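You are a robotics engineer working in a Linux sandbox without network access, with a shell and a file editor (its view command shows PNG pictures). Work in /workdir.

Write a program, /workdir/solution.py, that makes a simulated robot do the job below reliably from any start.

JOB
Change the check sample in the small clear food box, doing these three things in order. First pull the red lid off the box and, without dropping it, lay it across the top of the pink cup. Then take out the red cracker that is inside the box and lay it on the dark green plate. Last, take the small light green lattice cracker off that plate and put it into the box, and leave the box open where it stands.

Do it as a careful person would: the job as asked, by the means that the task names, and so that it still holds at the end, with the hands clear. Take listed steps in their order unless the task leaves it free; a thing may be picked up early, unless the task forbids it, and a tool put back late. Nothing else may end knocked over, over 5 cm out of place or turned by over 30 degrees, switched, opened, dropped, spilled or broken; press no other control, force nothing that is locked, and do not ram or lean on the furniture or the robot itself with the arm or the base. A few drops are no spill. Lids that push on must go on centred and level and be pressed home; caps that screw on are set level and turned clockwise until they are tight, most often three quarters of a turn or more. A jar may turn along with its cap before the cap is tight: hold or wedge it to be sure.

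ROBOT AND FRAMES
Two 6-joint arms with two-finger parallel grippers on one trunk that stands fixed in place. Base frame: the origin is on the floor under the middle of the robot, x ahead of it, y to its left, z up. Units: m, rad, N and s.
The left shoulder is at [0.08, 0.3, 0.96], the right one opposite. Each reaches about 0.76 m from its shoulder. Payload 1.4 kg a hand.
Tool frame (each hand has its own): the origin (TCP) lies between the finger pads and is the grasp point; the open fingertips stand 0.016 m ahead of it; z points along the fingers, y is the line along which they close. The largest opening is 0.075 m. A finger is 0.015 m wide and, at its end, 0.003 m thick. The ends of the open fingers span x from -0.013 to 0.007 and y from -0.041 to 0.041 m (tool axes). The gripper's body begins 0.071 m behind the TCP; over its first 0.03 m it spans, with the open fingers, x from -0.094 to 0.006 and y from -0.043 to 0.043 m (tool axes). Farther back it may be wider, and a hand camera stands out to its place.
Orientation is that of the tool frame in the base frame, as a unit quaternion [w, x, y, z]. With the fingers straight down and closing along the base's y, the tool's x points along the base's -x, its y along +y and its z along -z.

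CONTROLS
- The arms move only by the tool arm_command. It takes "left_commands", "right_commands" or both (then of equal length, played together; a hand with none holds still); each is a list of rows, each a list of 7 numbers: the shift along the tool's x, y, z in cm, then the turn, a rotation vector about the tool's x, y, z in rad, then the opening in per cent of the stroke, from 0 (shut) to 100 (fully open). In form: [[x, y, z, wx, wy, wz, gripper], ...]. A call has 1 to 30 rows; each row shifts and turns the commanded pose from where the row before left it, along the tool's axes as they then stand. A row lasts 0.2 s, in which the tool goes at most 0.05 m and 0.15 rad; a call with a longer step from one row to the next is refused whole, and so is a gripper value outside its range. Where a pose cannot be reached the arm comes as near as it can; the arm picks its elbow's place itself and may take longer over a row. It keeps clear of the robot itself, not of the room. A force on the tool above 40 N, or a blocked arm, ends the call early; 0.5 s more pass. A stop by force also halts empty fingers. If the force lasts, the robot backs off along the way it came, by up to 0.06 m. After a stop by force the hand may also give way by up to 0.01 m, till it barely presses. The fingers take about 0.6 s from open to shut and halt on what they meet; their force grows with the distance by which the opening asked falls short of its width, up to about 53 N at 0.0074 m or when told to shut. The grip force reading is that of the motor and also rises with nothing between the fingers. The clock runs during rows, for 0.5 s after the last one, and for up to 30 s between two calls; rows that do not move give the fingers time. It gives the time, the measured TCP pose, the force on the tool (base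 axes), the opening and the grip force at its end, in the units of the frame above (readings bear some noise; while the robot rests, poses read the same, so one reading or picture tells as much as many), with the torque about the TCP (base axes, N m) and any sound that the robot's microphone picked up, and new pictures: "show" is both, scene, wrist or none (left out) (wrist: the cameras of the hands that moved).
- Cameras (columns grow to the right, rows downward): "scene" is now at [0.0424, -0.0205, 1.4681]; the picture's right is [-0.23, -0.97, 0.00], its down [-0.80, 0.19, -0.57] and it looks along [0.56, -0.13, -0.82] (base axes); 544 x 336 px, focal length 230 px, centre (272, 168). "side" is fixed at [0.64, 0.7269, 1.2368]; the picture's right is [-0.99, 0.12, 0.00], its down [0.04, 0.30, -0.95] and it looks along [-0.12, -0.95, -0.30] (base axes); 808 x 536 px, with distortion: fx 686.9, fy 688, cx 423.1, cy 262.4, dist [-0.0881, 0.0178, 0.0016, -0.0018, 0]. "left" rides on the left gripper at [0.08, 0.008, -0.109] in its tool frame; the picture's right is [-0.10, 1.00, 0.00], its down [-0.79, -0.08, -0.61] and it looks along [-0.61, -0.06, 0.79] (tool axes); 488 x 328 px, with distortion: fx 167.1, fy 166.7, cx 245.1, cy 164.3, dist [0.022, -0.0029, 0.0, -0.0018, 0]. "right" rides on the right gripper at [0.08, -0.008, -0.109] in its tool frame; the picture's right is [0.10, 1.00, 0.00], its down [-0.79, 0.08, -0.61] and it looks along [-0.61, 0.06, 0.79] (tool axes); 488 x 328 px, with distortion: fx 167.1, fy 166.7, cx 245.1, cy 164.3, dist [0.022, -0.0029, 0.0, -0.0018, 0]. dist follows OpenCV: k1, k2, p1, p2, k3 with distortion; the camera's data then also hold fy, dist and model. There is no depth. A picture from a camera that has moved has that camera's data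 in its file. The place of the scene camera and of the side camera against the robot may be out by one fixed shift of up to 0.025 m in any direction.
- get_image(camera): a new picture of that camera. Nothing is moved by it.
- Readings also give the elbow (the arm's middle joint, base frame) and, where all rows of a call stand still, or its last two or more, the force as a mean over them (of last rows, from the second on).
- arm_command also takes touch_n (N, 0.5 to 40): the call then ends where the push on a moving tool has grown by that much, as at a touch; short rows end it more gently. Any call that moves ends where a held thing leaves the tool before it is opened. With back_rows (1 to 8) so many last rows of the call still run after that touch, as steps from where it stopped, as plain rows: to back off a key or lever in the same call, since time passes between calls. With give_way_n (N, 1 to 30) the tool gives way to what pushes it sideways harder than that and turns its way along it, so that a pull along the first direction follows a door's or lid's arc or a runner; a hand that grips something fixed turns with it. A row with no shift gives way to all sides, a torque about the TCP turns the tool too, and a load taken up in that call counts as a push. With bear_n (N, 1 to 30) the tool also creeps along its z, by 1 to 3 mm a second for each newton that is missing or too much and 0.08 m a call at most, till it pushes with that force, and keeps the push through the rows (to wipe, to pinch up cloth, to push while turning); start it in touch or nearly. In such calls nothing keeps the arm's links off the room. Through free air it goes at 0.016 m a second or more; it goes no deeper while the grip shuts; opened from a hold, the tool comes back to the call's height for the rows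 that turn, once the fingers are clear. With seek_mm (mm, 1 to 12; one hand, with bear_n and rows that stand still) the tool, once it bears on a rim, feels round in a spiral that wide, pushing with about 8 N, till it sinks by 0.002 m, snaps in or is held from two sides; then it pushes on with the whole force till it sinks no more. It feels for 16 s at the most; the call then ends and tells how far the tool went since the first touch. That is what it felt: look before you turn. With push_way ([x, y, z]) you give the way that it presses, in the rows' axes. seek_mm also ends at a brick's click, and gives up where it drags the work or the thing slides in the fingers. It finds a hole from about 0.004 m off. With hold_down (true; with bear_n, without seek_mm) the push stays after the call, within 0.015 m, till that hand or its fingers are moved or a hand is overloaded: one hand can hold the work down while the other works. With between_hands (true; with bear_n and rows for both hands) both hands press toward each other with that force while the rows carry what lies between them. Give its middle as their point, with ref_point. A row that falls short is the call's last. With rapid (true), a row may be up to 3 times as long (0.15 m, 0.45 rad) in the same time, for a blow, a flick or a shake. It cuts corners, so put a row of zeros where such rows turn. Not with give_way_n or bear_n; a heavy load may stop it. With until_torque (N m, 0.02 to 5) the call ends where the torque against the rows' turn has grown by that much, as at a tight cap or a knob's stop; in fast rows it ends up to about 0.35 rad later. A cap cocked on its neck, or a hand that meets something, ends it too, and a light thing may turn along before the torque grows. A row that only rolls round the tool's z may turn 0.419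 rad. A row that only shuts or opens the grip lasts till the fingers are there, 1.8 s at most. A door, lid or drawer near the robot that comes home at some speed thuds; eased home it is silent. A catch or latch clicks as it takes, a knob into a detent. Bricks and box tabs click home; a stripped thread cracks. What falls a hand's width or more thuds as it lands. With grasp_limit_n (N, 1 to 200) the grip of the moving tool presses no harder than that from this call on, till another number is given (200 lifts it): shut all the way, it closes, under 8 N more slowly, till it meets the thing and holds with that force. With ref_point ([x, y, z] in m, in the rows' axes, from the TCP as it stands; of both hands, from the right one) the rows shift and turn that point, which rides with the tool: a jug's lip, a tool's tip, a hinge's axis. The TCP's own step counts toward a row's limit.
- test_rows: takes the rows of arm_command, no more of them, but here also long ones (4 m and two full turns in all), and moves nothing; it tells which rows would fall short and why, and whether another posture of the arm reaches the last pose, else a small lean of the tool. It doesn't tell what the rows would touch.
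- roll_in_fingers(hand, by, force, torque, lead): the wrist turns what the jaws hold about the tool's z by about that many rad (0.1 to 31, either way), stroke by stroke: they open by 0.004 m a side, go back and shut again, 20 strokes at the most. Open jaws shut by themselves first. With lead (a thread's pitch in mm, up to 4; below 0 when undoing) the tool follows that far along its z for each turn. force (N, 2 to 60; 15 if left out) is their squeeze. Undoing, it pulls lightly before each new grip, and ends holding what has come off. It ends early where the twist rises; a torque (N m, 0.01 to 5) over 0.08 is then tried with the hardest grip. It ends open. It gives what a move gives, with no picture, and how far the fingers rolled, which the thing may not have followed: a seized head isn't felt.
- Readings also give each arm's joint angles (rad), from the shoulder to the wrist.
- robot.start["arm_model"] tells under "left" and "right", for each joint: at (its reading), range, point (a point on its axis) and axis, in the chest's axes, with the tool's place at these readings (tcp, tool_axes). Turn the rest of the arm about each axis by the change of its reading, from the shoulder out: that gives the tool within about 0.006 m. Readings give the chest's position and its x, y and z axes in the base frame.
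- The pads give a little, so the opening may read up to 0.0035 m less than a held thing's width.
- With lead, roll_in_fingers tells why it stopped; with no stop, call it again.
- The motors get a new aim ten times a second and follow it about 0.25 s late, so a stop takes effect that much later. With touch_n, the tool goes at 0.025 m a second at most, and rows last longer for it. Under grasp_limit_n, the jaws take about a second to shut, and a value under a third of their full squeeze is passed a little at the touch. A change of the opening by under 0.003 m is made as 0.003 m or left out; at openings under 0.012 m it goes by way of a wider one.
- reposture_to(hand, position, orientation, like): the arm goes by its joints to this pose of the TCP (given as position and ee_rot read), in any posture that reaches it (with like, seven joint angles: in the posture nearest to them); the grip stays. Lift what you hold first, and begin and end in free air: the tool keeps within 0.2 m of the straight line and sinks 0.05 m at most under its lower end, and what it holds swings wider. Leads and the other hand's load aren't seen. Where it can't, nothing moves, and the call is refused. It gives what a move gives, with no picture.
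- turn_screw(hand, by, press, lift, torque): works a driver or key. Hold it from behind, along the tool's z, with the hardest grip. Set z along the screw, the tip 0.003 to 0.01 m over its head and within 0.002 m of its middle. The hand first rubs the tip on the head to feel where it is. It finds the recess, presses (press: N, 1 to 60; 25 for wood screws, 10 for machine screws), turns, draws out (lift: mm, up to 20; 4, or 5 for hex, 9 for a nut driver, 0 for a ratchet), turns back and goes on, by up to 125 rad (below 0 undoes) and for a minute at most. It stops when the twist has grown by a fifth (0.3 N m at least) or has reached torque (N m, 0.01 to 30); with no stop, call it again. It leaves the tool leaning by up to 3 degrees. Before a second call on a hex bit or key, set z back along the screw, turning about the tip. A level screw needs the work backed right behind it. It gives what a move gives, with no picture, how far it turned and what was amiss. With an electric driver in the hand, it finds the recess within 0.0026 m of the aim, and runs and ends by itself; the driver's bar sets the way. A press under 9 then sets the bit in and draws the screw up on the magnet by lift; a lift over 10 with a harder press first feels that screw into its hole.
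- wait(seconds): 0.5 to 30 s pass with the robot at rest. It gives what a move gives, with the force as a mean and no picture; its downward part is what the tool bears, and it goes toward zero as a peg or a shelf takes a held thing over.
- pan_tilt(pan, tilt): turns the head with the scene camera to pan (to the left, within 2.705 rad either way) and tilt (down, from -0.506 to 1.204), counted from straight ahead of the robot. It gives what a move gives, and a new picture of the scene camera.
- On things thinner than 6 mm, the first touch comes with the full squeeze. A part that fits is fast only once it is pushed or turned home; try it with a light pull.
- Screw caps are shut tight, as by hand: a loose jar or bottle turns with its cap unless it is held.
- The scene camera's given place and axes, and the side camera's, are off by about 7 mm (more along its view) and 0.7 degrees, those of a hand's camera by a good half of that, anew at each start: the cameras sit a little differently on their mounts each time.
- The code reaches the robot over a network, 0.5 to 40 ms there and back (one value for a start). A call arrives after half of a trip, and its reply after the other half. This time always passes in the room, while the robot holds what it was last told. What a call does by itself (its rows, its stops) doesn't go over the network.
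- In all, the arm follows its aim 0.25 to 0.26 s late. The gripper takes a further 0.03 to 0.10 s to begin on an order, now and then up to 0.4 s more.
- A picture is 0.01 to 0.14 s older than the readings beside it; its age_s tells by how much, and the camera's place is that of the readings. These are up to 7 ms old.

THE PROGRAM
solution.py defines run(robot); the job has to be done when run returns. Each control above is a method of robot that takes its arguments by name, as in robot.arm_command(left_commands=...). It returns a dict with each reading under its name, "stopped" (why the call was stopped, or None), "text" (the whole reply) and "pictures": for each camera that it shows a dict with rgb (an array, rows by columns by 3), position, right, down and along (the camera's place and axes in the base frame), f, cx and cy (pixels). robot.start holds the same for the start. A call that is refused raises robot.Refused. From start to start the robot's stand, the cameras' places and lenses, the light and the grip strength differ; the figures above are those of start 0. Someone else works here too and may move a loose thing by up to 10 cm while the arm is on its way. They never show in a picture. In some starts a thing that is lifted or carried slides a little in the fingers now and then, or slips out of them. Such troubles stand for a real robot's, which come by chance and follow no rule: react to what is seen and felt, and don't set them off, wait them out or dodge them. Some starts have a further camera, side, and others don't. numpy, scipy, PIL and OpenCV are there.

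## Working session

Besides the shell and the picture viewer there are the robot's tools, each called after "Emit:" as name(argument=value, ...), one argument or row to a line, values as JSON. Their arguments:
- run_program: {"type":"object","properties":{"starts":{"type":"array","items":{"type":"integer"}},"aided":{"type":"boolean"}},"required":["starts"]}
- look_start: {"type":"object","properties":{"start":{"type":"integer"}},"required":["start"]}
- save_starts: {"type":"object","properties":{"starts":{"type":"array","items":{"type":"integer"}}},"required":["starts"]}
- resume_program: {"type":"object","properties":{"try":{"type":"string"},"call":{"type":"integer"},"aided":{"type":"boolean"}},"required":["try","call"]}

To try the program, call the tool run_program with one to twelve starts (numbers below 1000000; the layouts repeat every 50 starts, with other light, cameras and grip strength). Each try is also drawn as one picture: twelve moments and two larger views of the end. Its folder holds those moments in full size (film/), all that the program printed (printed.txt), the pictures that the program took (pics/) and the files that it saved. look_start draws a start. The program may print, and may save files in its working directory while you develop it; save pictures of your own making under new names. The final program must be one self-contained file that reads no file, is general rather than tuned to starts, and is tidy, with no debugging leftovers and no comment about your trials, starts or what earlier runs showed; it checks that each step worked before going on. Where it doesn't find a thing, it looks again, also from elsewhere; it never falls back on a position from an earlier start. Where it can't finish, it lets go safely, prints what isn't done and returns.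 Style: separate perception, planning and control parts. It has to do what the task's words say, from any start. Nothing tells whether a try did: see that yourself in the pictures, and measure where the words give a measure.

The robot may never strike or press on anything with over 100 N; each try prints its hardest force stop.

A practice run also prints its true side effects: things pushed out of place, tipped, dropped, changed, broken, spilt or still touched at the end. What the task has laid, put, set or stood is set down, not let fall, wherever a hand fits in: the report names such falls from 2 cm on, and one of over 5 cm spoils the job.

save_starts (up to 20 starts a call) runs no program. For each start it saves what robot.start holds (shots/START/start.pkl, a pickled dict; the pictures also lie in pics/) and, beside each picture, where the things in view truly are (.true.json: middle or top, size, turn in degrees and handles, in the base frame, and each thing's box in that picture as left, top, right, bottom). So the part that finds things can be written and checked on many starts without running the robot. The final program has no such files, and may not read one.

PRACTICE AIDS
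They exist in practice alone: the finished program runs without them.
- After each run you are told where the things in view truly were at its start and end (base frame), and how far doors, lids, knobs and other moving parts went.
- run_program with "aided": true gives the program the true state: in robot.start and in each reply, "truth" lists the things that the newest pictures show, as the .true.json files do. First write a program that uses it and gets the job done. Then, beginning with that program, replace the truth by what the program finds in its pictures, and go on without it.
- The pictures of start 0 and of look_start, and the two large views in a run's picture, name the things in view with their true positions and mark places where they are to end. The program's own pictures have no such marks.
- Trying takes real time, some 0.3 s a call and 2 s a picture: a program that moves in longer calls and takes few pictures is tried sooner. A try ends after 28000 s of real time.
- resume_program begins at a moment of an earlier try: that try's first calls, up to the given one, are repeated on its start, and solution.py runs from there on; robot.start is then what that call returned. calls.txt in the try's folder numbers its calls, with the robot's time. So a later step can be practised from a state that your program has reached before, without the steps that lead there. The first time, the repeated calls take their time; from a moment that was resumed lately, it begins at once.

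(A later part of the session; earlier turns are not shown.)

```bash
cd /workdir && wc -l src/* && cat src/a_geometry.py && cat src/b_perception.py
```

```text
  181 src/a_geometry.py
  384 src/b_perception.py
  199 src/c_planning.py
  145 src/d_control.py
  570 src/e_job.py
  105 src/z_dev.py
 1584 total
"""Change the check sample in the clear food box.

The box is too light to stay down when its lid is pulled, and only its very bottom is narrow
enough for the jaws. So the left hand lifts it a little by the edge of the lid, the right hand
takes it by the bottom, and the two pull. The right hand sets the box back, the left one lays the
lid on the cup, and then the crackers are exchanged.

Parts: geometry, shapes, perception, planning, control, and the steps of the job.
Lengths are in metres; angles are in degrees unless they belong to joints or rotation vectors.
"""
from itertools import chain, product
from operator import itemgetter

import cv2
import numpy as np
from scipy.ndimage import map_coordinates
from scipy.optimize import least_squares
from scipy.spatial.transform import Rotation


class Trouble(Exception):
    """A step of the job could not be done."""


def require(condition, trouble):
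    if not condition:
        raise Trouble(trouble)


# ------------------------------------------------------------------------------------ geometry

X, Y, UP = np.eye(3)


def rotation(vector):
    return Rotation.from_rotvec(vector).as_matrix()


def rotation_vector(matrix):
    return Rotation.from_matrix(matrix).as_rotvec()


def about(axis, degrees):
    return rotation(np.asarray(axis) * np.radians(degrees))


def length(vector):
    return float(np.linalg.norm(vector))


class Pose:
    """A place p and axes R. pose @ other chains poses or carries points out of the pose's frame."""

    def __init__(self, p=(0, 0, 0), R=np.eye(3)):
        self.p, self.R = np.array(p, float), np.array(R, float)

    def __matmul__(self, other):
        if isinstance(other, Pose):
            return Pose(self @ other.p, self.R @ other.R)
        return np.asarray(other, float) @ self.R.T + self.p

    def inverse(self):
        return Pose(-self.R.T @ self.p, self.R.T)

    def shifted(self, shift):
        return Pose(self.p + shift, self.R)

    def turned(self, turn, pivot=None):
        pivot = self.p if pivot is None else pivot
        return Pose(pivot + turn @ (self.p - pivot), turn @ self.R)

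    def nudged(self, step, pivot=None):
        """Turned by the rotation vector step[3:] about the pivot, then shifted by step[:3]."""
        return self.turned(rotation(step[3:]), pivot).shifted(step[:3])

    def step_to(self, other):
        return np.r_[other.p - self.p, rotation_vector(other.R @ self.R.T)]

    @property
    def yaw(self):
        return float(np.degrees(np.arctan2(self.R[1, 0], self.R[0, 0])))

    @property
    def lean(self):
        return float(np.degrees(np.arccos(min(1.0, self.R[2, 2]))))


def upright(place, yaw=0.0):
    return Pose(place, about(UP, yaw))


def tool_axes(heading, dip, roll=0.0):
    """Fingers toward the heading and dipped below level; at roll 0 the camera is underneath."""
    level = np.array([-UP, Y, X]).T
    return about(UP, heading) @ about(Y, dip) @ about(X, roll) @ level


# -------------------------------------------------------------------------------------- shapes

LID_MIDDLE, LID_CEILING = 0.0595, 0.0615   # its rim and its inside, over the bottom of the shut box
BOX_HEIGHT, BOX_FLOOR = 0.061, 0.004
PLATE_RADIUS, PLATE_RIM, PLATE_FLOOR = 0.1, 0.02, 0.006
CUP_RADIUS, CUP_HEIGHT = 0.0363, 0.1
CRACKER_MIDDLE = 0.009                     # over what it lies on
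STROKE = 0.075
FINGERTIP = np.array([0.0065, 0, 0.016])   # between the fingers' ends, on the camera's side
FINGERTIP_HEEL = np.array([-0.006, 0, 0.014])   # and on the other side


def ring(radius, z, count=32):
    angle = np.arange(count) * 2 * np.pi / count
    return np.c_[radius * np.cos(angle), radius * np.sin(angle), np.full(count, z)]


def rounded(half_length, half_width, radius, z):
    points = []
    for quarter, (sx, sy) in enumerate([(1, 1), (-1, 1), (-1, -1), (1, -1)]):
        for angle in (quarter + np.arange(4) / 3) * np.pi / 2:
            points.append([sx * (half_length - radius) + radius * np.cos(angle),
                           sy * (half_width - radius) + radius * np.sin(angle), z])
    return np.array(points)


def block(xs, ys, zs):
    return np.array([[x, y, z] for x in xs for y in ys for z in zs])


class Thing:
    """A coloured solid made of convex parts. Its covers hide its outline but add none."""

    def __init__(self, name, colour, parts, covers=(), round_=True):
        self.name, self.colour, self.round = name, colour, round_
        self.parts, self.covers = parts, list(covers)
        self.pose = None


def make_lid():
    """The lid, with its origin where the middle of the shut box's bottom is."""
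    body = np.vstack([rounded(0.0825, 0.0485, 0.025, 0.0515), rounded(0.0825, 0.0485, 0.025, 0.0665),
                      rounded(0.0815, 0.0475, 0.024, 0.0675)])
    flaps = [block((side * 0.082, side * 0.0845), (-0.027, 0.027), (0.0415, 0.0645))
             for side in (1, -1)]
    return Thing("red lid", "red", [body] + flaps, round_=False)


def make_box():
    walls = np.vstack([rounded(0.072, 0.037, 0.02, 0.001), rounded(0.076, 0.041, 0.021, 0.054)])
    flange = np.vstack([rounded(0.081, 0.045, 0.024, z) for z in (0.054, BOX_HEIGHT)])
    return Thing("clear box", "clear", [walls, flange], round_=False)


def make_cup():
    return Thing("pink cup", "pink", [np.vstack([ring(CUP_RADIUS, CUP_HEIGHT), ring(0.028, 0.002)])])


def make_plate():
    return Thing("green plate", "green", [np.vstack([ring(PLATE_RADIUS, PLATE_RIM, 48), ring(0.05, 0)])])


FINGER_CUTS = [(0.0140, -0.006, 0.0015), (0.0110, -0.008, 0.0025), (-0.013, -0.027, 0.0058),
               (-0.060, -0.080, 0.028)]    # z along the finger, x of its sloped edge, thickness


def make_fingers(opening):
    def piece(cuts, side):
        return np.vstack([block((FINGERTIP[0], x), (side * opening / 2, side * (opening / 2 + t)), (z,))
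                          for z, x, t in cuts])
    return Thing("fingers", "black", [piece(FINGER_CUTS[:3], side) for side in (-1, 1)],
                 covers=[piece(FINGER_CUTS[2:], side) for side in (-1, 1)])


def hand_points(opening):
    """Points on the edges of the fingers, the gripper's body and the camera, in tool axes."""
    cuts = np.array(FINGER_CUTS)[::-1].T
    z = np.linspace(cuts[0, 0], cuts[0, -1], 38)
    slope, thickness = np.interp(z, cuts[0], cuts[1]), np.interp(z, cuts[0], cuts[2])
    fingers = [np.c_[x, side * (opening / 2 + t), z] for side in (1, -1)
               for x, t in ((np.full_like(z, FINGERTIP[0]), thickness), (slope, 0.4 * thickness))]
    body = block(np.linspace(-0.094, 0.006, 11), np.linspace(-0.05, 0.05, 11), (-0.071, -0.086, -0.101))
    camera = block((0.065, 0.095), (-0.02, 0.02), (-0.095, -0.125))
    return np.vstack(fingers + [body, camera])


# ---------------------------------------------------------------------------------- perception

def leeway(xy=0.0, z=0.0, lean=0.0, yaw=0.0):
    """How far a pose is expected to be off, as spreads of its six parts."""
    return np.r_[xy, xy, z, np.radians([lean, lean, yaw])]


FIXED = leeway()


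class View:
    """A picture, the pose of its camera, and for each colour how much a pixel speaks for it."""

    def __init__(self, picture):
        u, _, v = np.linalg.svd(np.c_[picture["right"], picture["down"], picture["along"]])
        self.pose = Pose(picture["position"], u @ v)
        self.focal = np.array([picture["f"], picture.get("fy", picture["f"])])
        self.centre = np.array([picture["cx"], picture["cy"]]) - 0.5
        self.distortion = np.array(picture.get("dist", np.zeros(5)), float)
        self.rgb = picture["rgb"].astype(np.float32)
        self.smooth = cv2.GaussianBlur(self.rgb, (0, 0), 0.7) + 4
        warm = np.log(self.smooth[..., 0] / self.smooth[..., 1])
        blue = np.log(self.smooth[..., 2] / self.smooth[..., 1])
        value = self.smooth.max(2)
        tint = warm + 0.8 * blue     # alike for wood, walls and greys, whatever the light
        plain = (abs(tint) < 0.3) & (value > 40) & (value < 240)
        self.tint = tint - (np.median(tint[plain]) if plain.any() else 0)
        depth = warm - 1.8 * blue
        red, green = (self.tint > 0.5) & (depth > 0.85), self.tint < -0.55
        hand = (value < 66) & (np.ptp(self.smooth, axis=2) < 22) & (abs(self.tint) < 0.3)
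        evidence = {"red": red, "pink": (self.tint > 0.28) & (depth < 0.8), "green": green,
                    "black": -1.8 * np.log(value),
                    "clear": 6 * (blue - warm)}      # clear plastic pales the wood behind it
        hidden = {"red": hand, "pink": hand | red, "green": hand | red, "black": np.zeros_like(hand),
                  "clear": hand | (abs(self.tint) > 0.2)}
        self.evidence = {colour: image.astype(np.float32) for colour, image in evidence.items()}
        self.hidden = {colour: image.astype(np.float32) for colour, image in hidden.items()}

    def project(self, points):
        """Pixels of points that are given in the camera's frame."""
        depth = np.maximum(points[..., 2], 1e-3)
        x, y = points[..., 0] / depth, points[..., 1] / depth
        k1, k2, p1, p2, _ = self.distortion
        r2 = np.minimum(x * x + y * y, 5)
        bend = 1 + k1 * r2 + k2 * r2 * r2
        return np.stack([x * bend + 2 * p1 * x * y + p2 * (r2 + 2 * x * x),
                         y * bend + 2 * p2 * x * y + p1 * (r2 + 2 * y * y)], -1) * self.focal + self.centre

    def on_level(self, pixels, height):
        """Where the rays through the pixels meet a level plane."""
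        flat = (np.asarray(pixels, float).reshape(-1, 1, 2) - self.centre) / self.focal
        flat = cv2.undistortPoints(flat, np.eye(3), self.distortion)[:, 0]
        rays = np.c_[flat, np.ones(len(flat))] @ self.pose.R.T
        return self.pose.p + rays * ((height - self.pose.p[2]) / np.minimum(rays[:, 2:], -1e-3))

    def shows(self, pixels):
        return np.all((pixels > 1) & (pixels < np.array(self.rgb.shape[1::-1]) - 2), -1)

    def blobs(self, mask, least):
        """The pixels of each connected patch of a mask, largest first."""
        count, labels, stats, _ = cv2.connectedComponentsWithStats(mask.astype(np.uint8))
        order = sorted(range(1, count), key=lambda k: -stats[k, cv2.CC_STAT_AREA])
        return [np.argwhere(labels == k)[:, ::-1] for k in order if stats[k, cv2.CC_STAT_AREA] >= least]


def sample(image, pixels):
    return map_coordinates(image, [pixels[..., 1], pixels[..., 0]], order=1, mode="nearest")


def outline(view, camera, thing, pose, spacing=2.5):
    """Points of a thing (in its own frame) on its silhouette, their pixels and outward normals."""
    seen_from = camera.inverse() @ pose
    flat = lambda points: (100 * points[:, :2] / points[:, 2:]).astype(np.float32)
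    solids = [solid[(seen_from @ solid)[:, 2] > 0.015] for solid in thing.parts + thing.covers]
    loops = {k: solid[cv2.convexHull(flat(seen_from @ solid), returnPoints=False).ravel()]
             for k, solid in enumerate(solids) if len(solid) > 3}
    points, ways = [np.zeros((0, 3))], [np.zeros((0, 3))]
    for k in range(len(thing.parts)):
        if k not in loops:
            continue
        loop = np.vstack([loops[k], loops[k][:1]])
        corners = view.project(seen_from @ loop)
        lengths = np.linalg.norm(np.diff(np.clip(corners, -50, 650), axis=0), axis=1) + 1e-6
        if len(solids[k]) < len(thing.parts[k]):      # cut off near the camera: that edge is not its own
            depth = (seen_from @ loop)[:, 2]
            lengths[np.maximum(depth[1:], depth[:-1]) < 0.05] = 1e-6
        run = np.r_[0, np.cumsum(lengths)]
        at = np.arange(0.5, run[-1], max(spacing, run[-1] / 200))
        edge = np.searchsorted(run, at) - 1
        way = loop[edge + 1] - loop[edge]
        here = loop[edge] + way * ((at - run[edge]) / lengths[edge])[:, None]
        others = [flat(seen_from @ other) for m, other in loops.items() if m != k]
        bare = [all(cv2.pointPolygonTest(other, tuple(spot), True) < -0.5 for other in others)
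                for spot in flat(seen_from @ here).tolist()]
        points.append(here[bare])
        ways.append(way[bare])
    points, ways = np.vstack(points), np.vstack(ways)
    pixels = view.project(seen_from @ points)
    along = view.project(seen_from @ (points + 1e-3 * ways)) - pixels
    along /= np.linalg.norm(along, axis=1, keepdims=True) + 1e-12
    return points, pixels, np.c_[along[:, 1], -along[:, 0]]


def in_sight(view, colour, pixels, margin):
    """Which points of an outline are in the picture, with nothing in front on either side."""
    hidden = view.hidden[colour]
    return view.shows(pixels) & (sample(hidden, pixels - margin) + sample(hidden, pixels + margin) < 0.5)


def find_edges(view, colour, pixels, normals, reach):
    """How far along each normal the colour ends; NaN where it doesn't, or where that is hidden."""
    offsets = np.arange(-reach - 3, reach + 3.1, 0.5)
    lines = pixels[:, None] + offsets[:, None] * normals[:, None]
    evidence = sample(view.evidence[colour], lines)
    fall = np.zeros_like(evidence)
    for k in (1, 2, 3):
        fall[:, 6:-6] += (evidence[:, 6 - k:-6 - k] - evidence[:, 6 + k:k - 6]) / 3
    shown = view.shows(lines)
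    edge = fall > (0.3 if colour == "clear" else 0.55)
    edge &= (fall >= np.roll(fall, 1, 1)) & (fall >= np.roll(fall, -1, 1))
    edge &= np.roll(shown, 5, 1) & np.roll(shown, -5, 1)
    edge &= in_sight(view, colour, lines, 2.5 * normals[:, None])
    nearest = np.clip(np.where(edge, abs(offsets), np.inf).argmin(1), 6, len(offsets) - 7)
    across = lines[np.arange(len(lines))[:, None], nearest[:, None] + np.arange(-5, 6)]
    layers = [view.evidence[colour]] if colour == "clear" else np.moveaxis(view.rgb, 2, 0)
    profile = np.stack([sample(layer, across) for layer in layers], -1)
    profile -= profile[:, -2:].mean(1, keepdims=True)
    inside = profile[:, :2].mean(1, keepdims=True)
    share = (profile * inside).sum(2) / ((inside ** 2).sum(2) + 1e-6)
    return np.where(edge.any(1), offsets[nearest] - 2.75 + 0.5 * np.clip(share, 0, 1).sum(1), np.nan)


def search(view, thing, pose, radius, step, yaws=(0,), axes=(X, Y)):
    """The pose on a grid round the given one at which the outline parts the colour best.

    Returns it with the share of the outline that does; hidden parts count little.
    """
    ticks = np.arange(-round(radius / step), round(radius / step) + 1) * step
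    shifts = np.array([a * axes[0] + b * axes[1] for a in ticks for b in ticks])
    best = (pose, 0.0)
    for yaw in yaws:
        turned = pose.turned(about(UP, yaw))
        points, _, normals = outline(view, view.pose, thing, turned)
        if len(points) < 8:
            continue
        every = max(1, len(points) // 60)
        points, normals = points[::every], normals[::every]
        seen = view.pose.inverse() @ (turned @ points + shifts[:, None])
        pixels = view.project(seen)
        margin = (1.5 + 0.7 * step * view.focal[0] / np.maximum(seen[..., 2:], 0.03)) * normals
        evidence, visible = view.evidence[thing.colour], in_sight(view, thing.colour, pixels, margin)
        fall = sample(evidence, pixels - margin) - sample(evidence, pixels + margin)
        score = (np.clip(fall, 0, 1) * visible).mean(1) / (0.5 + 0.5 * visible.mean(1))
        rank = score - 0.02 * np.linalg.norm(shifts, axis=1) / radius - 1e-4 * abs(yaw)
        if rank.max() > best[1]:
            best = (turned.shifted(shifts[rank.argmax()]), float(rank.max()))
    return best


class Guess:
    """A thing in a fit: its expected pose, its leeway, and afterwards how well it was seen."""

    def __init__(self, thing, leeway_, start=None, needed=0.25):
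        self.thing, self.leeway, self.needed = thing, leeway_, needed
        self.expected = thing.pose
        self.pose = thing.pose if start is None else start
        self.support = 0.0


def fit(view, guesses, camera_leeway=FIXED, pivot=None, reaches=(12, 6, 3, 2)):
    """Moves the camera and the things till their outlines lie on the picture's edges.

    Returns the camera's correction, as a step about the pivot.
    """
    spread = np.concatenate([camera_leeway] + [g.leeway for g in guesses])
    free = np.flatnonzero(spread)
    steps = np.concatenate([np.zeros(6)] + [g.expected.step_to(g.pose) for g in guesses])

    def poses(steps):
        return view.pose.nudged(steps[:6], pivot), [g.expected.nudged(s) for g, s in
                                                    zip(guesses, steps[6:].reshape(-1, 6))]

    def misfits(steps):
        camera, placed = poses(steps)
        return [((view.project(camera.inverse() @ pose @ points) - pixels) * normals).sum(1)
                for pose, (points, pixels, normals, _) in zip(placed, marks)]

    for reach in reaches:
        camera, placed = poses(steps)
        marks = []
        for guess, pose in zip(guesses, placed):
            points, pixels, normals = outline(view, camera, guess.thing, pose)
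            offsets = find_edges(view, guess.thing.colour, pixels, normals, reach)
            found = np.isfinite(offsets)
            marks.append((points[found], (pixels + offsets[:, None] * normals)[found], normals[found],
                          max(25, in_sight(view, guess.thing.colour, pixels, 2.5 * normals).sum())))
        for _ in range(4):
            misfit = np.concatenate(misfits(steps))
            slopes = np.stack([np.concatenate(misfits(steps + 1e-5 * unit)) - misfit
                               for unit in np.eye(len(steps))[free]], 1) / 1e-5
            weighted = slopes.T / (1 + (misfit / max(0.5, reach / 4)) ** 2)
            strain = np.where(free < 6, 0, steps[free] / spread[free])
            prior = 2 / spread[free] ** 2 / (1 + (strain / 2) ** 2)
            steps[free] -= np.linalg.solve(weighted @ slopes + np.diag(prior),
                                           weighted @ misfit + prior * steps[free])
    for guess, pose, misfit, mark in zip(guesses, poses(steps)[1], misfits(steps), marks):
        guess.pose, guess.support = pose, float((abs(misfit) < 1.2).sum() / mark[3])
    view.pose = view.pose.nudged(steps[:6], pivot)
    return steps[:6]


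def find_own_fingers(view, opening):
    """For a view in tool axes: how far the fingers lie from their due place, and how well seen."""
    fingers = make_fingers(opening)
    fingers.pose = Pose()
    start, _ = search(view, fingers, fingers.pose, 0.012, 0.0015, axes=view.pose.R.T[:2])
    guess = Guess(fingers, leeway(xy=0.006, z=0.006), start)
    fit(view, [guess], reaches=(4, 3, 2))
    return guess.pose.p, guess.support


def find_other_fingers(view, tool, opening, radius):
    """The shift that puts the other hand's fingers where they are seen at the lid, or None."""
    fingers = make_fingers(opening)
    fingers.pose = tool
    start, _ = search(view, fingers, tool, radius, 0.0015)
    guess = Guess(fingers, leeway(xy=radius, z=0.002), start)
    fit(view, [guess], reaches=(4, 3, 2))
    return guess.pose.p - tool.p if guess.support > 0.5 else None


def seen_elsewhere(view, thing):
    """Whether the view clearly shows the thing away from where it is thought to be."""
    near, far = (search(view, thing, thing.pose, radius, 0.008)[1] for radius in (0.024, 0.112))
    return far > max(0.55, near + 0.25)


def survey(view, lid, cup, plate):
    """Finds the three things and the height of their table in a picture from the head."""
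    patches = view.blobs(view.evidence["green"] > 0, 300)
    if not patches:
        return False
    below = view.pose.p[2] - 1
    rim = view.on_level(patches[0], below)[:, :2].astype(np.float32)
    table = view.pose.p[2] - PLATE_RADIUS / cv2.minEnclosingCircle(rim)[1] - PLATE_RIM
    guesses = []
    for thing in (plate, lid, cup):
        middle = thing.parts[0][:, 2].mean()
        best = (None, 0.0)
        for patch in view.blobs(view.evidence[thing.colour] > 0, 60)[:5]:
            place = view.on_level(patch.mean(0), table + middle)[0] - middle * UP
            if guesses and length(place - guesses[0].pose.p) > 0.5:
                continue
            yaws = (0,) if thing.round else range(-90, 90, 10)
            best = max(best, search(view, thing, upright(place), 0.03, 0.006, yaws), key=itemgetter(1))
        if best[1] < 0.5:
            return False
        thing.pose = best[0]
        guesses.append(Guess(thing, leeway(xy=0.05, yaw=0 if thing.round else 20)))
    rise = fit(view, guesses, leeway(z=0.05), reaches=(6, 3, 2))[:3]
    for guess in guesses:
        guess.thing.pose = guess.pose.shifted(-rise)
    return min(g.support for g in guesses) > 0.45


def disc(size):
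    return cv2.getStructuringElement(cv2.MORPH_ELLIPSE, (size, size))


def cracker_masks(view, colour):
    """Pixels that may belong to the cracker, with the gaps to bridge (the box's flange makes wide ones).

    On the plate, the green cracker is told by its light bars.
    """
    if colour == "red":
        return [(view.tint > least + 2 / view.smooth.max(2), 9) for least in (0.11, 0.3)]
    light = view.smooth[..., 1] + 10
    bars = light > 1.13 * cv2.morphologyEx(light, cv2.MORPH_OPEN, disc(11))
    return [(view.tint < -0.11 - 2 / view.smooth.max(2), 9), (bars & (view.tint < -0.3), 5)]


def find_crackers(view, colour, floor_under):
    """The places on the table, the plate or the box's floor where such a cracker is seen to lie."""
    places = []
    for mask, gap in cracker_masks(view, colour):
        mask = cv2.morphologyEx(mask.astype(np.uint8), cv2.MORPH_OPEN, np.ones((2, 2), np.uint8))
        for patch in view.blobs(cv2.morphologyEx(mask, cv2.MORPH_CLOSE, disc(gap)), 20):
            if len(patch) > 4000 or not view.shows(patch).all():
                continue
            hull = cv2.convexHull(patch.astype(np.float32))[:, 0] - 0.5
            place = view.on_level(hull.mean(0), floor_under(view.pose.p))[0]
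            rim = view.on_level(hull, floor_under(place) + CRACKER_MIDDLE)
            ray = (rim.mean(0) - view.pose.p) / length(rim.mean(0) - view.pose.p)
            across = np.cross(ray, UP) / length(np.cross(ray, UP))
            along = np.cross(UP, across)
            width, depth = np.ptp(rim @ across), np.ptp(rim @ along) * -ray[2]
            if 0.02 < width < 0.04 and 0.012 < depth < 0.04 and len(patch) > 0.55 * cv2.contourArea(hull):
                middle = sum(axis * ((rim @ axis).min() + (rim @ axis).max()) / 2 for axis in (across, along))
                if all(length(middle[:2] - other[:2]) > 0.02 for other in places):
                    places.append(middle + floor_under(middle) * UP)
    return places


class Room:
    """What is known of the things on the table, kept up to date from the cameras."""

    def __init__(self):
        self.lid, self.box, self.cup, self.plate = make_lid(), make_box(), make_cup(), make_plate()
        self.landmarks = [self.lid, self.plate, self.cup]     # what stands still and can be seen
        self.seen = set()

    @property
    def table(self):
        return self.plate.pose.p[2]

    @property
    def box_middle(self):
        return self.box.pose.p + BOX_FLOOR * UP

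    @property
    def plate_middle(self):
        return self.plate.pose.p + PLATE_FLOOR * UP

    def in_box(self, place):
        return bool(np.all(abs(self.box.pose.inverse() @ place)[:2] < (0.075, 0.04)))

    def on_plate(self, place, margin=0.0):
        return length((place - self.plate.pose.p)[:2]) < PLATE_RADIUS - margin

    def near_work(self, place):
        """Whether a cracker can have got to the place: the plate, the box, or the table round the box."""
        return self.on_plate(place) or length(place - self.box_middle) < 0.16

    def floor_under(self, place):
        if self.on_plate(place):
            radii, heights = (0.02, 0.055, PLATE_RADIUS), (PLATE_FLOOR, 0.009, PLATE_RIM)
            return self.table + np.interp(length((place - self.plate.pose.p)[:2]), radii, heights)
        return self.table + (BOX_FLOOR if self.in_box(place) else 0)

    def update(self, view, camera_leeway, pivot, lid_leeway=None):
        """Fits the camera and the things in view to one another; returns the camera's correction.

        A lid that is being carried takes part with the leeway given for it.
        """
        guesses = [guess for guess in (self.locate(view, thing) for thing in self.landmarks) if guess]
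        if lid_leeway is not None:
            start, score = search(view, self.lid, self.lid.pose, 0.032, 0.008, (-8, 0, 8))
            guesses += [Guess(self.lid, lid_leeway, start)] * (score > 0.15)
        step = fit(view, guesses, camera_leeway, pivot) if guesses else None
        self.seen = {guess.thing for guess in guesses if guess.support > guess.needed}
        for guess in guesses:
            if guess.thing in self.seen:
                guess.thing.pose = guess.pose
        return step if self.seen else np.zeros(6)

    @staticmethod
    def locate(view, thing):
        """A guess at where a thing stands: near its last place or, in a view from above, farther off."""
        start, score = search(view, thing, thing.pose, 0.032, 0.008, (0,) if thing.round else (-8, 0, 8))
        ray = view.pose.p - thing.pose @ thing.parts[0].mean(0)
        if score < 0.7 and ray[2] > 0.6 * length(ray[:2]):
            yaws = (0,) if thing.round else range(-40, 41, 10)
            elsewhere, better = search(view, thing, thing.pose, 0.128, 0.008, yaws)
            if better > max(0.55, score + 0.15):
                return Guess(thing, leeway(xy=0.1, yaw=0 if thing.round else 30), elsewhere, 0.6)
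        if score > 0.4:
            return Guess(thing, leeway(xy=0.004, yaw=0 if thing.round else 4), start)
        return Guess(thing, FIXED) if score > 0.2 else None

    def take_bearings(self, view, camera_leeway, pivot, things, radius):
        """Fits the camera alone to things whose poses are known; returns its correction or None."""
        first, shift = things[0], np.zeros(3)
        if radius:
            shift = first.pose.p - search(view, first, first.pose, radius, radius / 6)[0].p
        view.pose = view.pose.shifted(shift)
        guesses = [Guess(thing, FIXED) for thing in things]
        step = fit(view, guesses, camera_leeway, pivot + shift, (16, 10, 6, 4, 3, 2))
        return step + np.r_[shift, 0, 0, 0] if guesses[0].support > 0.3 else None

    def shift_all(self, shift):
        for thing in self.landmarks:
            thing.pose = thing.pose.shifted(shift)
```

```bash
cd /workdir && cat src/d_control.py && cat tools/rep.py tools/mount.py dev.sh
```

```text
# ------------------------------------------------------------------------------------- control

class Arm:
    """One arm. Goals are given in the room's frame; what its camera sees corrects its readings."""

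    def __init__(self, robot, side):
        self.robot, self.side = robot, side
        self.inward = 1 if side == "right" else -1     # the way to the other arm, along y
        start = robot.start
        chest = Pose(start["chest position"], np.transpose(start["chest axes"]))
        self.links = Linkage(start["arm_model"][side], chest)
        self.shift, self.twist = np.zeros(3), np.eye(3)
        self.mount_shift, self.mount_support = np.zeros(3), 0.0
        self.last_look = None
        self.read(start)
        self.command = self.sensed
        self.jaws = self.width
        self.view_of(start["pictures"][side])

    def read(self, reply):
        w, *xyz = reply[self.side + "_ee_rot"]
        self.sensed = Pose(reply[self.side + "_position"], Rotation.from_quat([*xyz, w]).as_matrix())
        self.q = np.array(reply[self.side + "_joint angles"])[JOINTS]
        self.width = reply[self.side + "_width"]

    @property
    def pose(self):
        return Pose(self.sensed.p + self.shift, self.twist @ self.sensed.R)

    def as_read(self, goal):
        return Pose(goal.p - self.shift, self.twist.T @ goal.R)

    def correct(self, step):
        self.shift = self.shift + step[:3]
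        self.twist = rotation(step[3:]) @ self.twist

    def forget(self):
        """In another posture the readings are off in another way."""
        self.shift, self.twist = self.shift / 2, rotation(rotation_vector(self.twist) / 2)
        self.last_look = None

    def holds(self, openings):
        return self.jaws == 0 and openings[0] < self.width < openings[1]

    def solve(self, goal, near):
        return self.links.solve(self.as_read(goal), near)

    def freedom(self, goal, near):
        return self.links.freedom(self.as_read(goal), near)

    def view_of(self, picture):
        """A view from the hand's camera, whose place on the hand is checked against the fingers."""
        view = View(picture)
        mount = view.pose = self.sensed.inverse() @ view.pose
        if self.mount_support < 0.9 and self.width > STROKE - 0.0005:
            shift, support = find_own_fingers(view, self.width)
            if support > self.mount_support:
                self.mount_shift, self.mount_support = -shift, support
        view.pose = self.pose @ mount.shifted(self.mount_shift)
        return view

    def view(self):
        return self.view_of(self.robot.get_image(camera=self.side)["pictures"][self.side])

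    def doubt(self):
        """How far the hand may be from where it is thought to be; it grows as the joints turn."""
        share = 1.0 if self.last_look is None else min(1.0, 0.25 + length(self.q - self.last_look))
        return share * leeway(xy=0.012, z=0.012, lean=3, yaw=3)

    def aim(self):
        return self.links.solve(self.command, self.q, 0.0)[0]

    def aim_for(self, goal):
        """The commanded angles that bring the joints to the goal against their friction."""
        error = self.solve(goal, self.q)[0] - self.q
        lead, way = self.aim() - self.q, np.sign(error)
        pushing = error + way * np.clip(way * lead, 0.7 * STICTION, 0.03)
        return self.q + np.where(abs(error) > 0.2 * STICTION, pushing, 0.8 * lead)

    def rows_to(self, aim, count):
        """Rows that ease the command to the given angles."""
        start, rows = self.aim(), []
        for share in (1 - np.cos(np.pi * np.arange(1, count + 1) / count)) / 2:
            pose = self.links.pose(start + share * (self.links.within(aim, 0.015) - start))
            step = self.command.inverse() @ pose
            rows.append([*map(float, 100 * step.p), *map(float, rotation_vector(step.R)), self.percent()])
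            self.command = pose
        return rows

    def percent(self):
        return float(np.clip(100 * self.jaws / STROKE, 0, 100))

    def move(self, goal, speed=1.0):
        stop = drive({self: self.aim_for(goal)}, speed)["stopped"] or ""
        require("left the tool" not in stop, f"the {self.side} hand has lost what it held")
        require(not stop, f"the {self.side} hand has met something")

    def settle(self, goal, tolerance=0.0015, speed=1.0):
        """Moves to the goal and corrects till the readings agree with it."""
        reachable = self.links.pose(self.solve(goal, self.q)[0])
        for _ in range(7):
            miss = self.sensed.step_to(reachable)
            if length(miss[:3]) < tolerance and length(miss[3:]) < 0.02:
                break
            self.move(goal, speed)

    def swing(self, goal, posture):
        """A long move through free air, into the posture nearest to the given one."""
        q, _ = self.links.solve(self.as_read(goal), posture, 0.05)
        for _ in range(2):
            reply = drive({self: q})
            if not reply["stopped"]:
                return
        raise Trouble(f"the {self.side} arm is held up")

    def set_jaws(self, opening, force=200):
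        self.jaws = opening
        rows = [[0, 0, 0, 0, 0, 0, self.percent()]] * 3
        self.read(self.robot.arm_command(**{self.side + "_commands": rows}, grasp_limit_n=force))


def drive(aims, speed=1.0):
    """Takes one or both arms together to the commanded angles given for each."""
    count = 3
    for arm, aim in aims.items():
        start = arm.aim()
        way = [arm.links.pose(start + share * (aim - start)) for share in np.linspace(0, 1, 5)]
        steps = [4 * a.step_to(b) for a, b in zip(way, way[1:])]
        rows = max(max(length(step[:3]) / 0.022, length(step[3:]) / 0.085) for step in steps)
        count = max(count, int(np.ceil(rows / speed)))
    commands = {arm.side + "_commands": arm.rows_to(aim, count) for arm, aim in aims.items()}
    robot = next(iter(aims)).robot
    for first in range(0, count, 30):
        reply = robot.arm_command(**{name: rows[first:first + 30] for name, rows in commands.items()})
        cut_short = [arm for arm in aims
                     if reply["stopped"] or arm.side + " hand out of reach" in reply["text"]]
        for arm in aims:
            arm.read(reply)
            if arm in cut_short:
                arm.command = arm.sensed
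        if cut_short:
            break
    return reply
"""Offline helpers: load the program with its harness, a pickled state, and saved pictures."""
import sys, os, json, glob, pickle, time, numpy as np
from PIL import Image
SRC=os.environ.get('SRC','/workdir/src')
exec(''.join(open(f'{SRC}/{f}.py').read() for f in 'a_geometry b_perception c_planning d_control e_job'.split()))
class _Un(pickle.Unpickler):
    def persistent_load(s, k): return None if k == 'spy' else globals()[k]
def state(run, step): return _Un(open(f'/workdir/runs/{run}/{step}.pkl','rb')).load()
def picture(path):
    d=json.load(open(path[:-4]+'.json')); d['rgb']=np.array(Image.open(path).convert('RGB')); return d
def overlay(v, items, name, sc=2):
    im = cv2.resize(v.rgb[..., ::-1].astype(np.uint8), None, fx=sc, fy=sc, interpolation=cv2.INTER_CUBIC)
    for th, pose in items:
        if pose is None: continue
        pts, px, n = outline(v, v.pose, th, pose)
        if not len(px): continue
        for p, k in zip(px, find_edges(v, th.colour, px, n, 2)):
            if abs(p).max() < 2000: cv2.circle(im, tuple(int(x) for x in (p + .5) * sc), 1, (255, 255, 0) if abs(k) < 1.2 else (255, 0, 255), -1)
    cv2.imwrite(name, im)
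np.set_printoptions(precision=1, suppress=True, linewidth=200)
mm=lambda v: np.asarray(v)*1e3
import re
_S=pickle.load(open('/workdir/shots/0/start.pkl','rb'))
def _mount(side):
    class R: start=_S
    a=Arm(R,side); return a.sensed.inverse() @ View(_S['pictures'][side]).pose
MOUNT={s:_mount(s) for s in ('left','right')}
def cracker_looks(run):
    """(call, side, picture path, text that follows) for the looks of the cracker phase."""
    L=open(f'/workdir/runs/{run}/log.txt').read()
    if '== take_out_red' not in L: return []
    looks=re.findall(r'^\[(\d+)\] look (\w)(.*)$', L[L.index('== take_out_red'):], re.M)
    pics=[p for p in sorted(glob.glob(f'/workdir/runs/{run}/pics/*.png')) if p.endswith(('left.png','right.png'))][-len(looks):]
    assert all(p.split('_')[-1][0]==l[1] for p,l in zip(pics,looks)), run
    return [(int(l[0]), p.split('_')[-1][:-4], p, l[2]) for p,l in zip(pics,looks)]
def replay(run):
    A,_=state(run,'take_out_red'); work=A['Workplace']
    for arm in (work.left,work.right): arm.forget(); arm.q=down_posture(arm); arm.width=CRACKER_OPENING
    for n,side,path,text in cracker_looks(run):
        arm=getattr(work,side); pic=picture(path)
        arm.sensed=View(pic).pose @ MOUNT[side].inverse(); arm.q=arm.links.solve(arm.sensed,arm.q,0.0)[0]
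        arm.view=lambda: arm.view_of(pic)
        before={t:t.pose for t in work.room.landmarks}
        view=work.look(arm)
        yield n,arm,work.room,view,before,text
exec(open('/workdir/tools/rep.py').read())
from multiprocessing import Pool
if len(sys.argv)>1: exec(open(sys.argv[1]).read())
D={}
for d in sorted(glob.glob('/workdir/runs/0[3-6]*_start*')):
    if os.path.exists(d+'/pics/000_left.png'): D[int(d.split('start')[-1])]=d
def job(a):
    s,side=a
    v=View(picture(f'{D[s]}/pics/000_{side}.png')); v.pose=MOUNT[side]
    shift,sup=find_own_fingers(v,0.0749)
    overlay(v,[(make_fingers(0.0749),Pose(shift))],f'/tmp/mt_{s}_{side}.jpg',2)
    return shift,sup
jobs=[(s,side) for s in sorted(D) for side in ('left','right')]
with Pool(2) as p: R=p.map(job,jobs)
for side in ('left','right'):
    S=np.array([r[0] for j,r in zip(jobs,R) if j[1]==side]); U=np.array([r[1] for j,r in zip(jobs,R) if j[1]==side])
    print(side,len(S),'mean',mm(S[U>.8].mean(0)),'sd',mm(S[U>.8].std(0)),'support',np.round(np.percentile(U,[0,5,10,25,50,75])*100))
for j,r in zip(jobs,R):
    if r[1]<0.85: print(j,mm(r[0]),round(r[1],2))
#!/bin/sh
# dev.sh RESUME UNTIL PEEK [extra file]
cd /workdir; cat src/[a-e]_*.py src/z_dev.py $4 > solution.py
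echo "RESUME=${1:-None}; UNTIL='${2:-}'; PEEK=${3:-1}" >> solution.py
python3 -m py_compile solution.py
```

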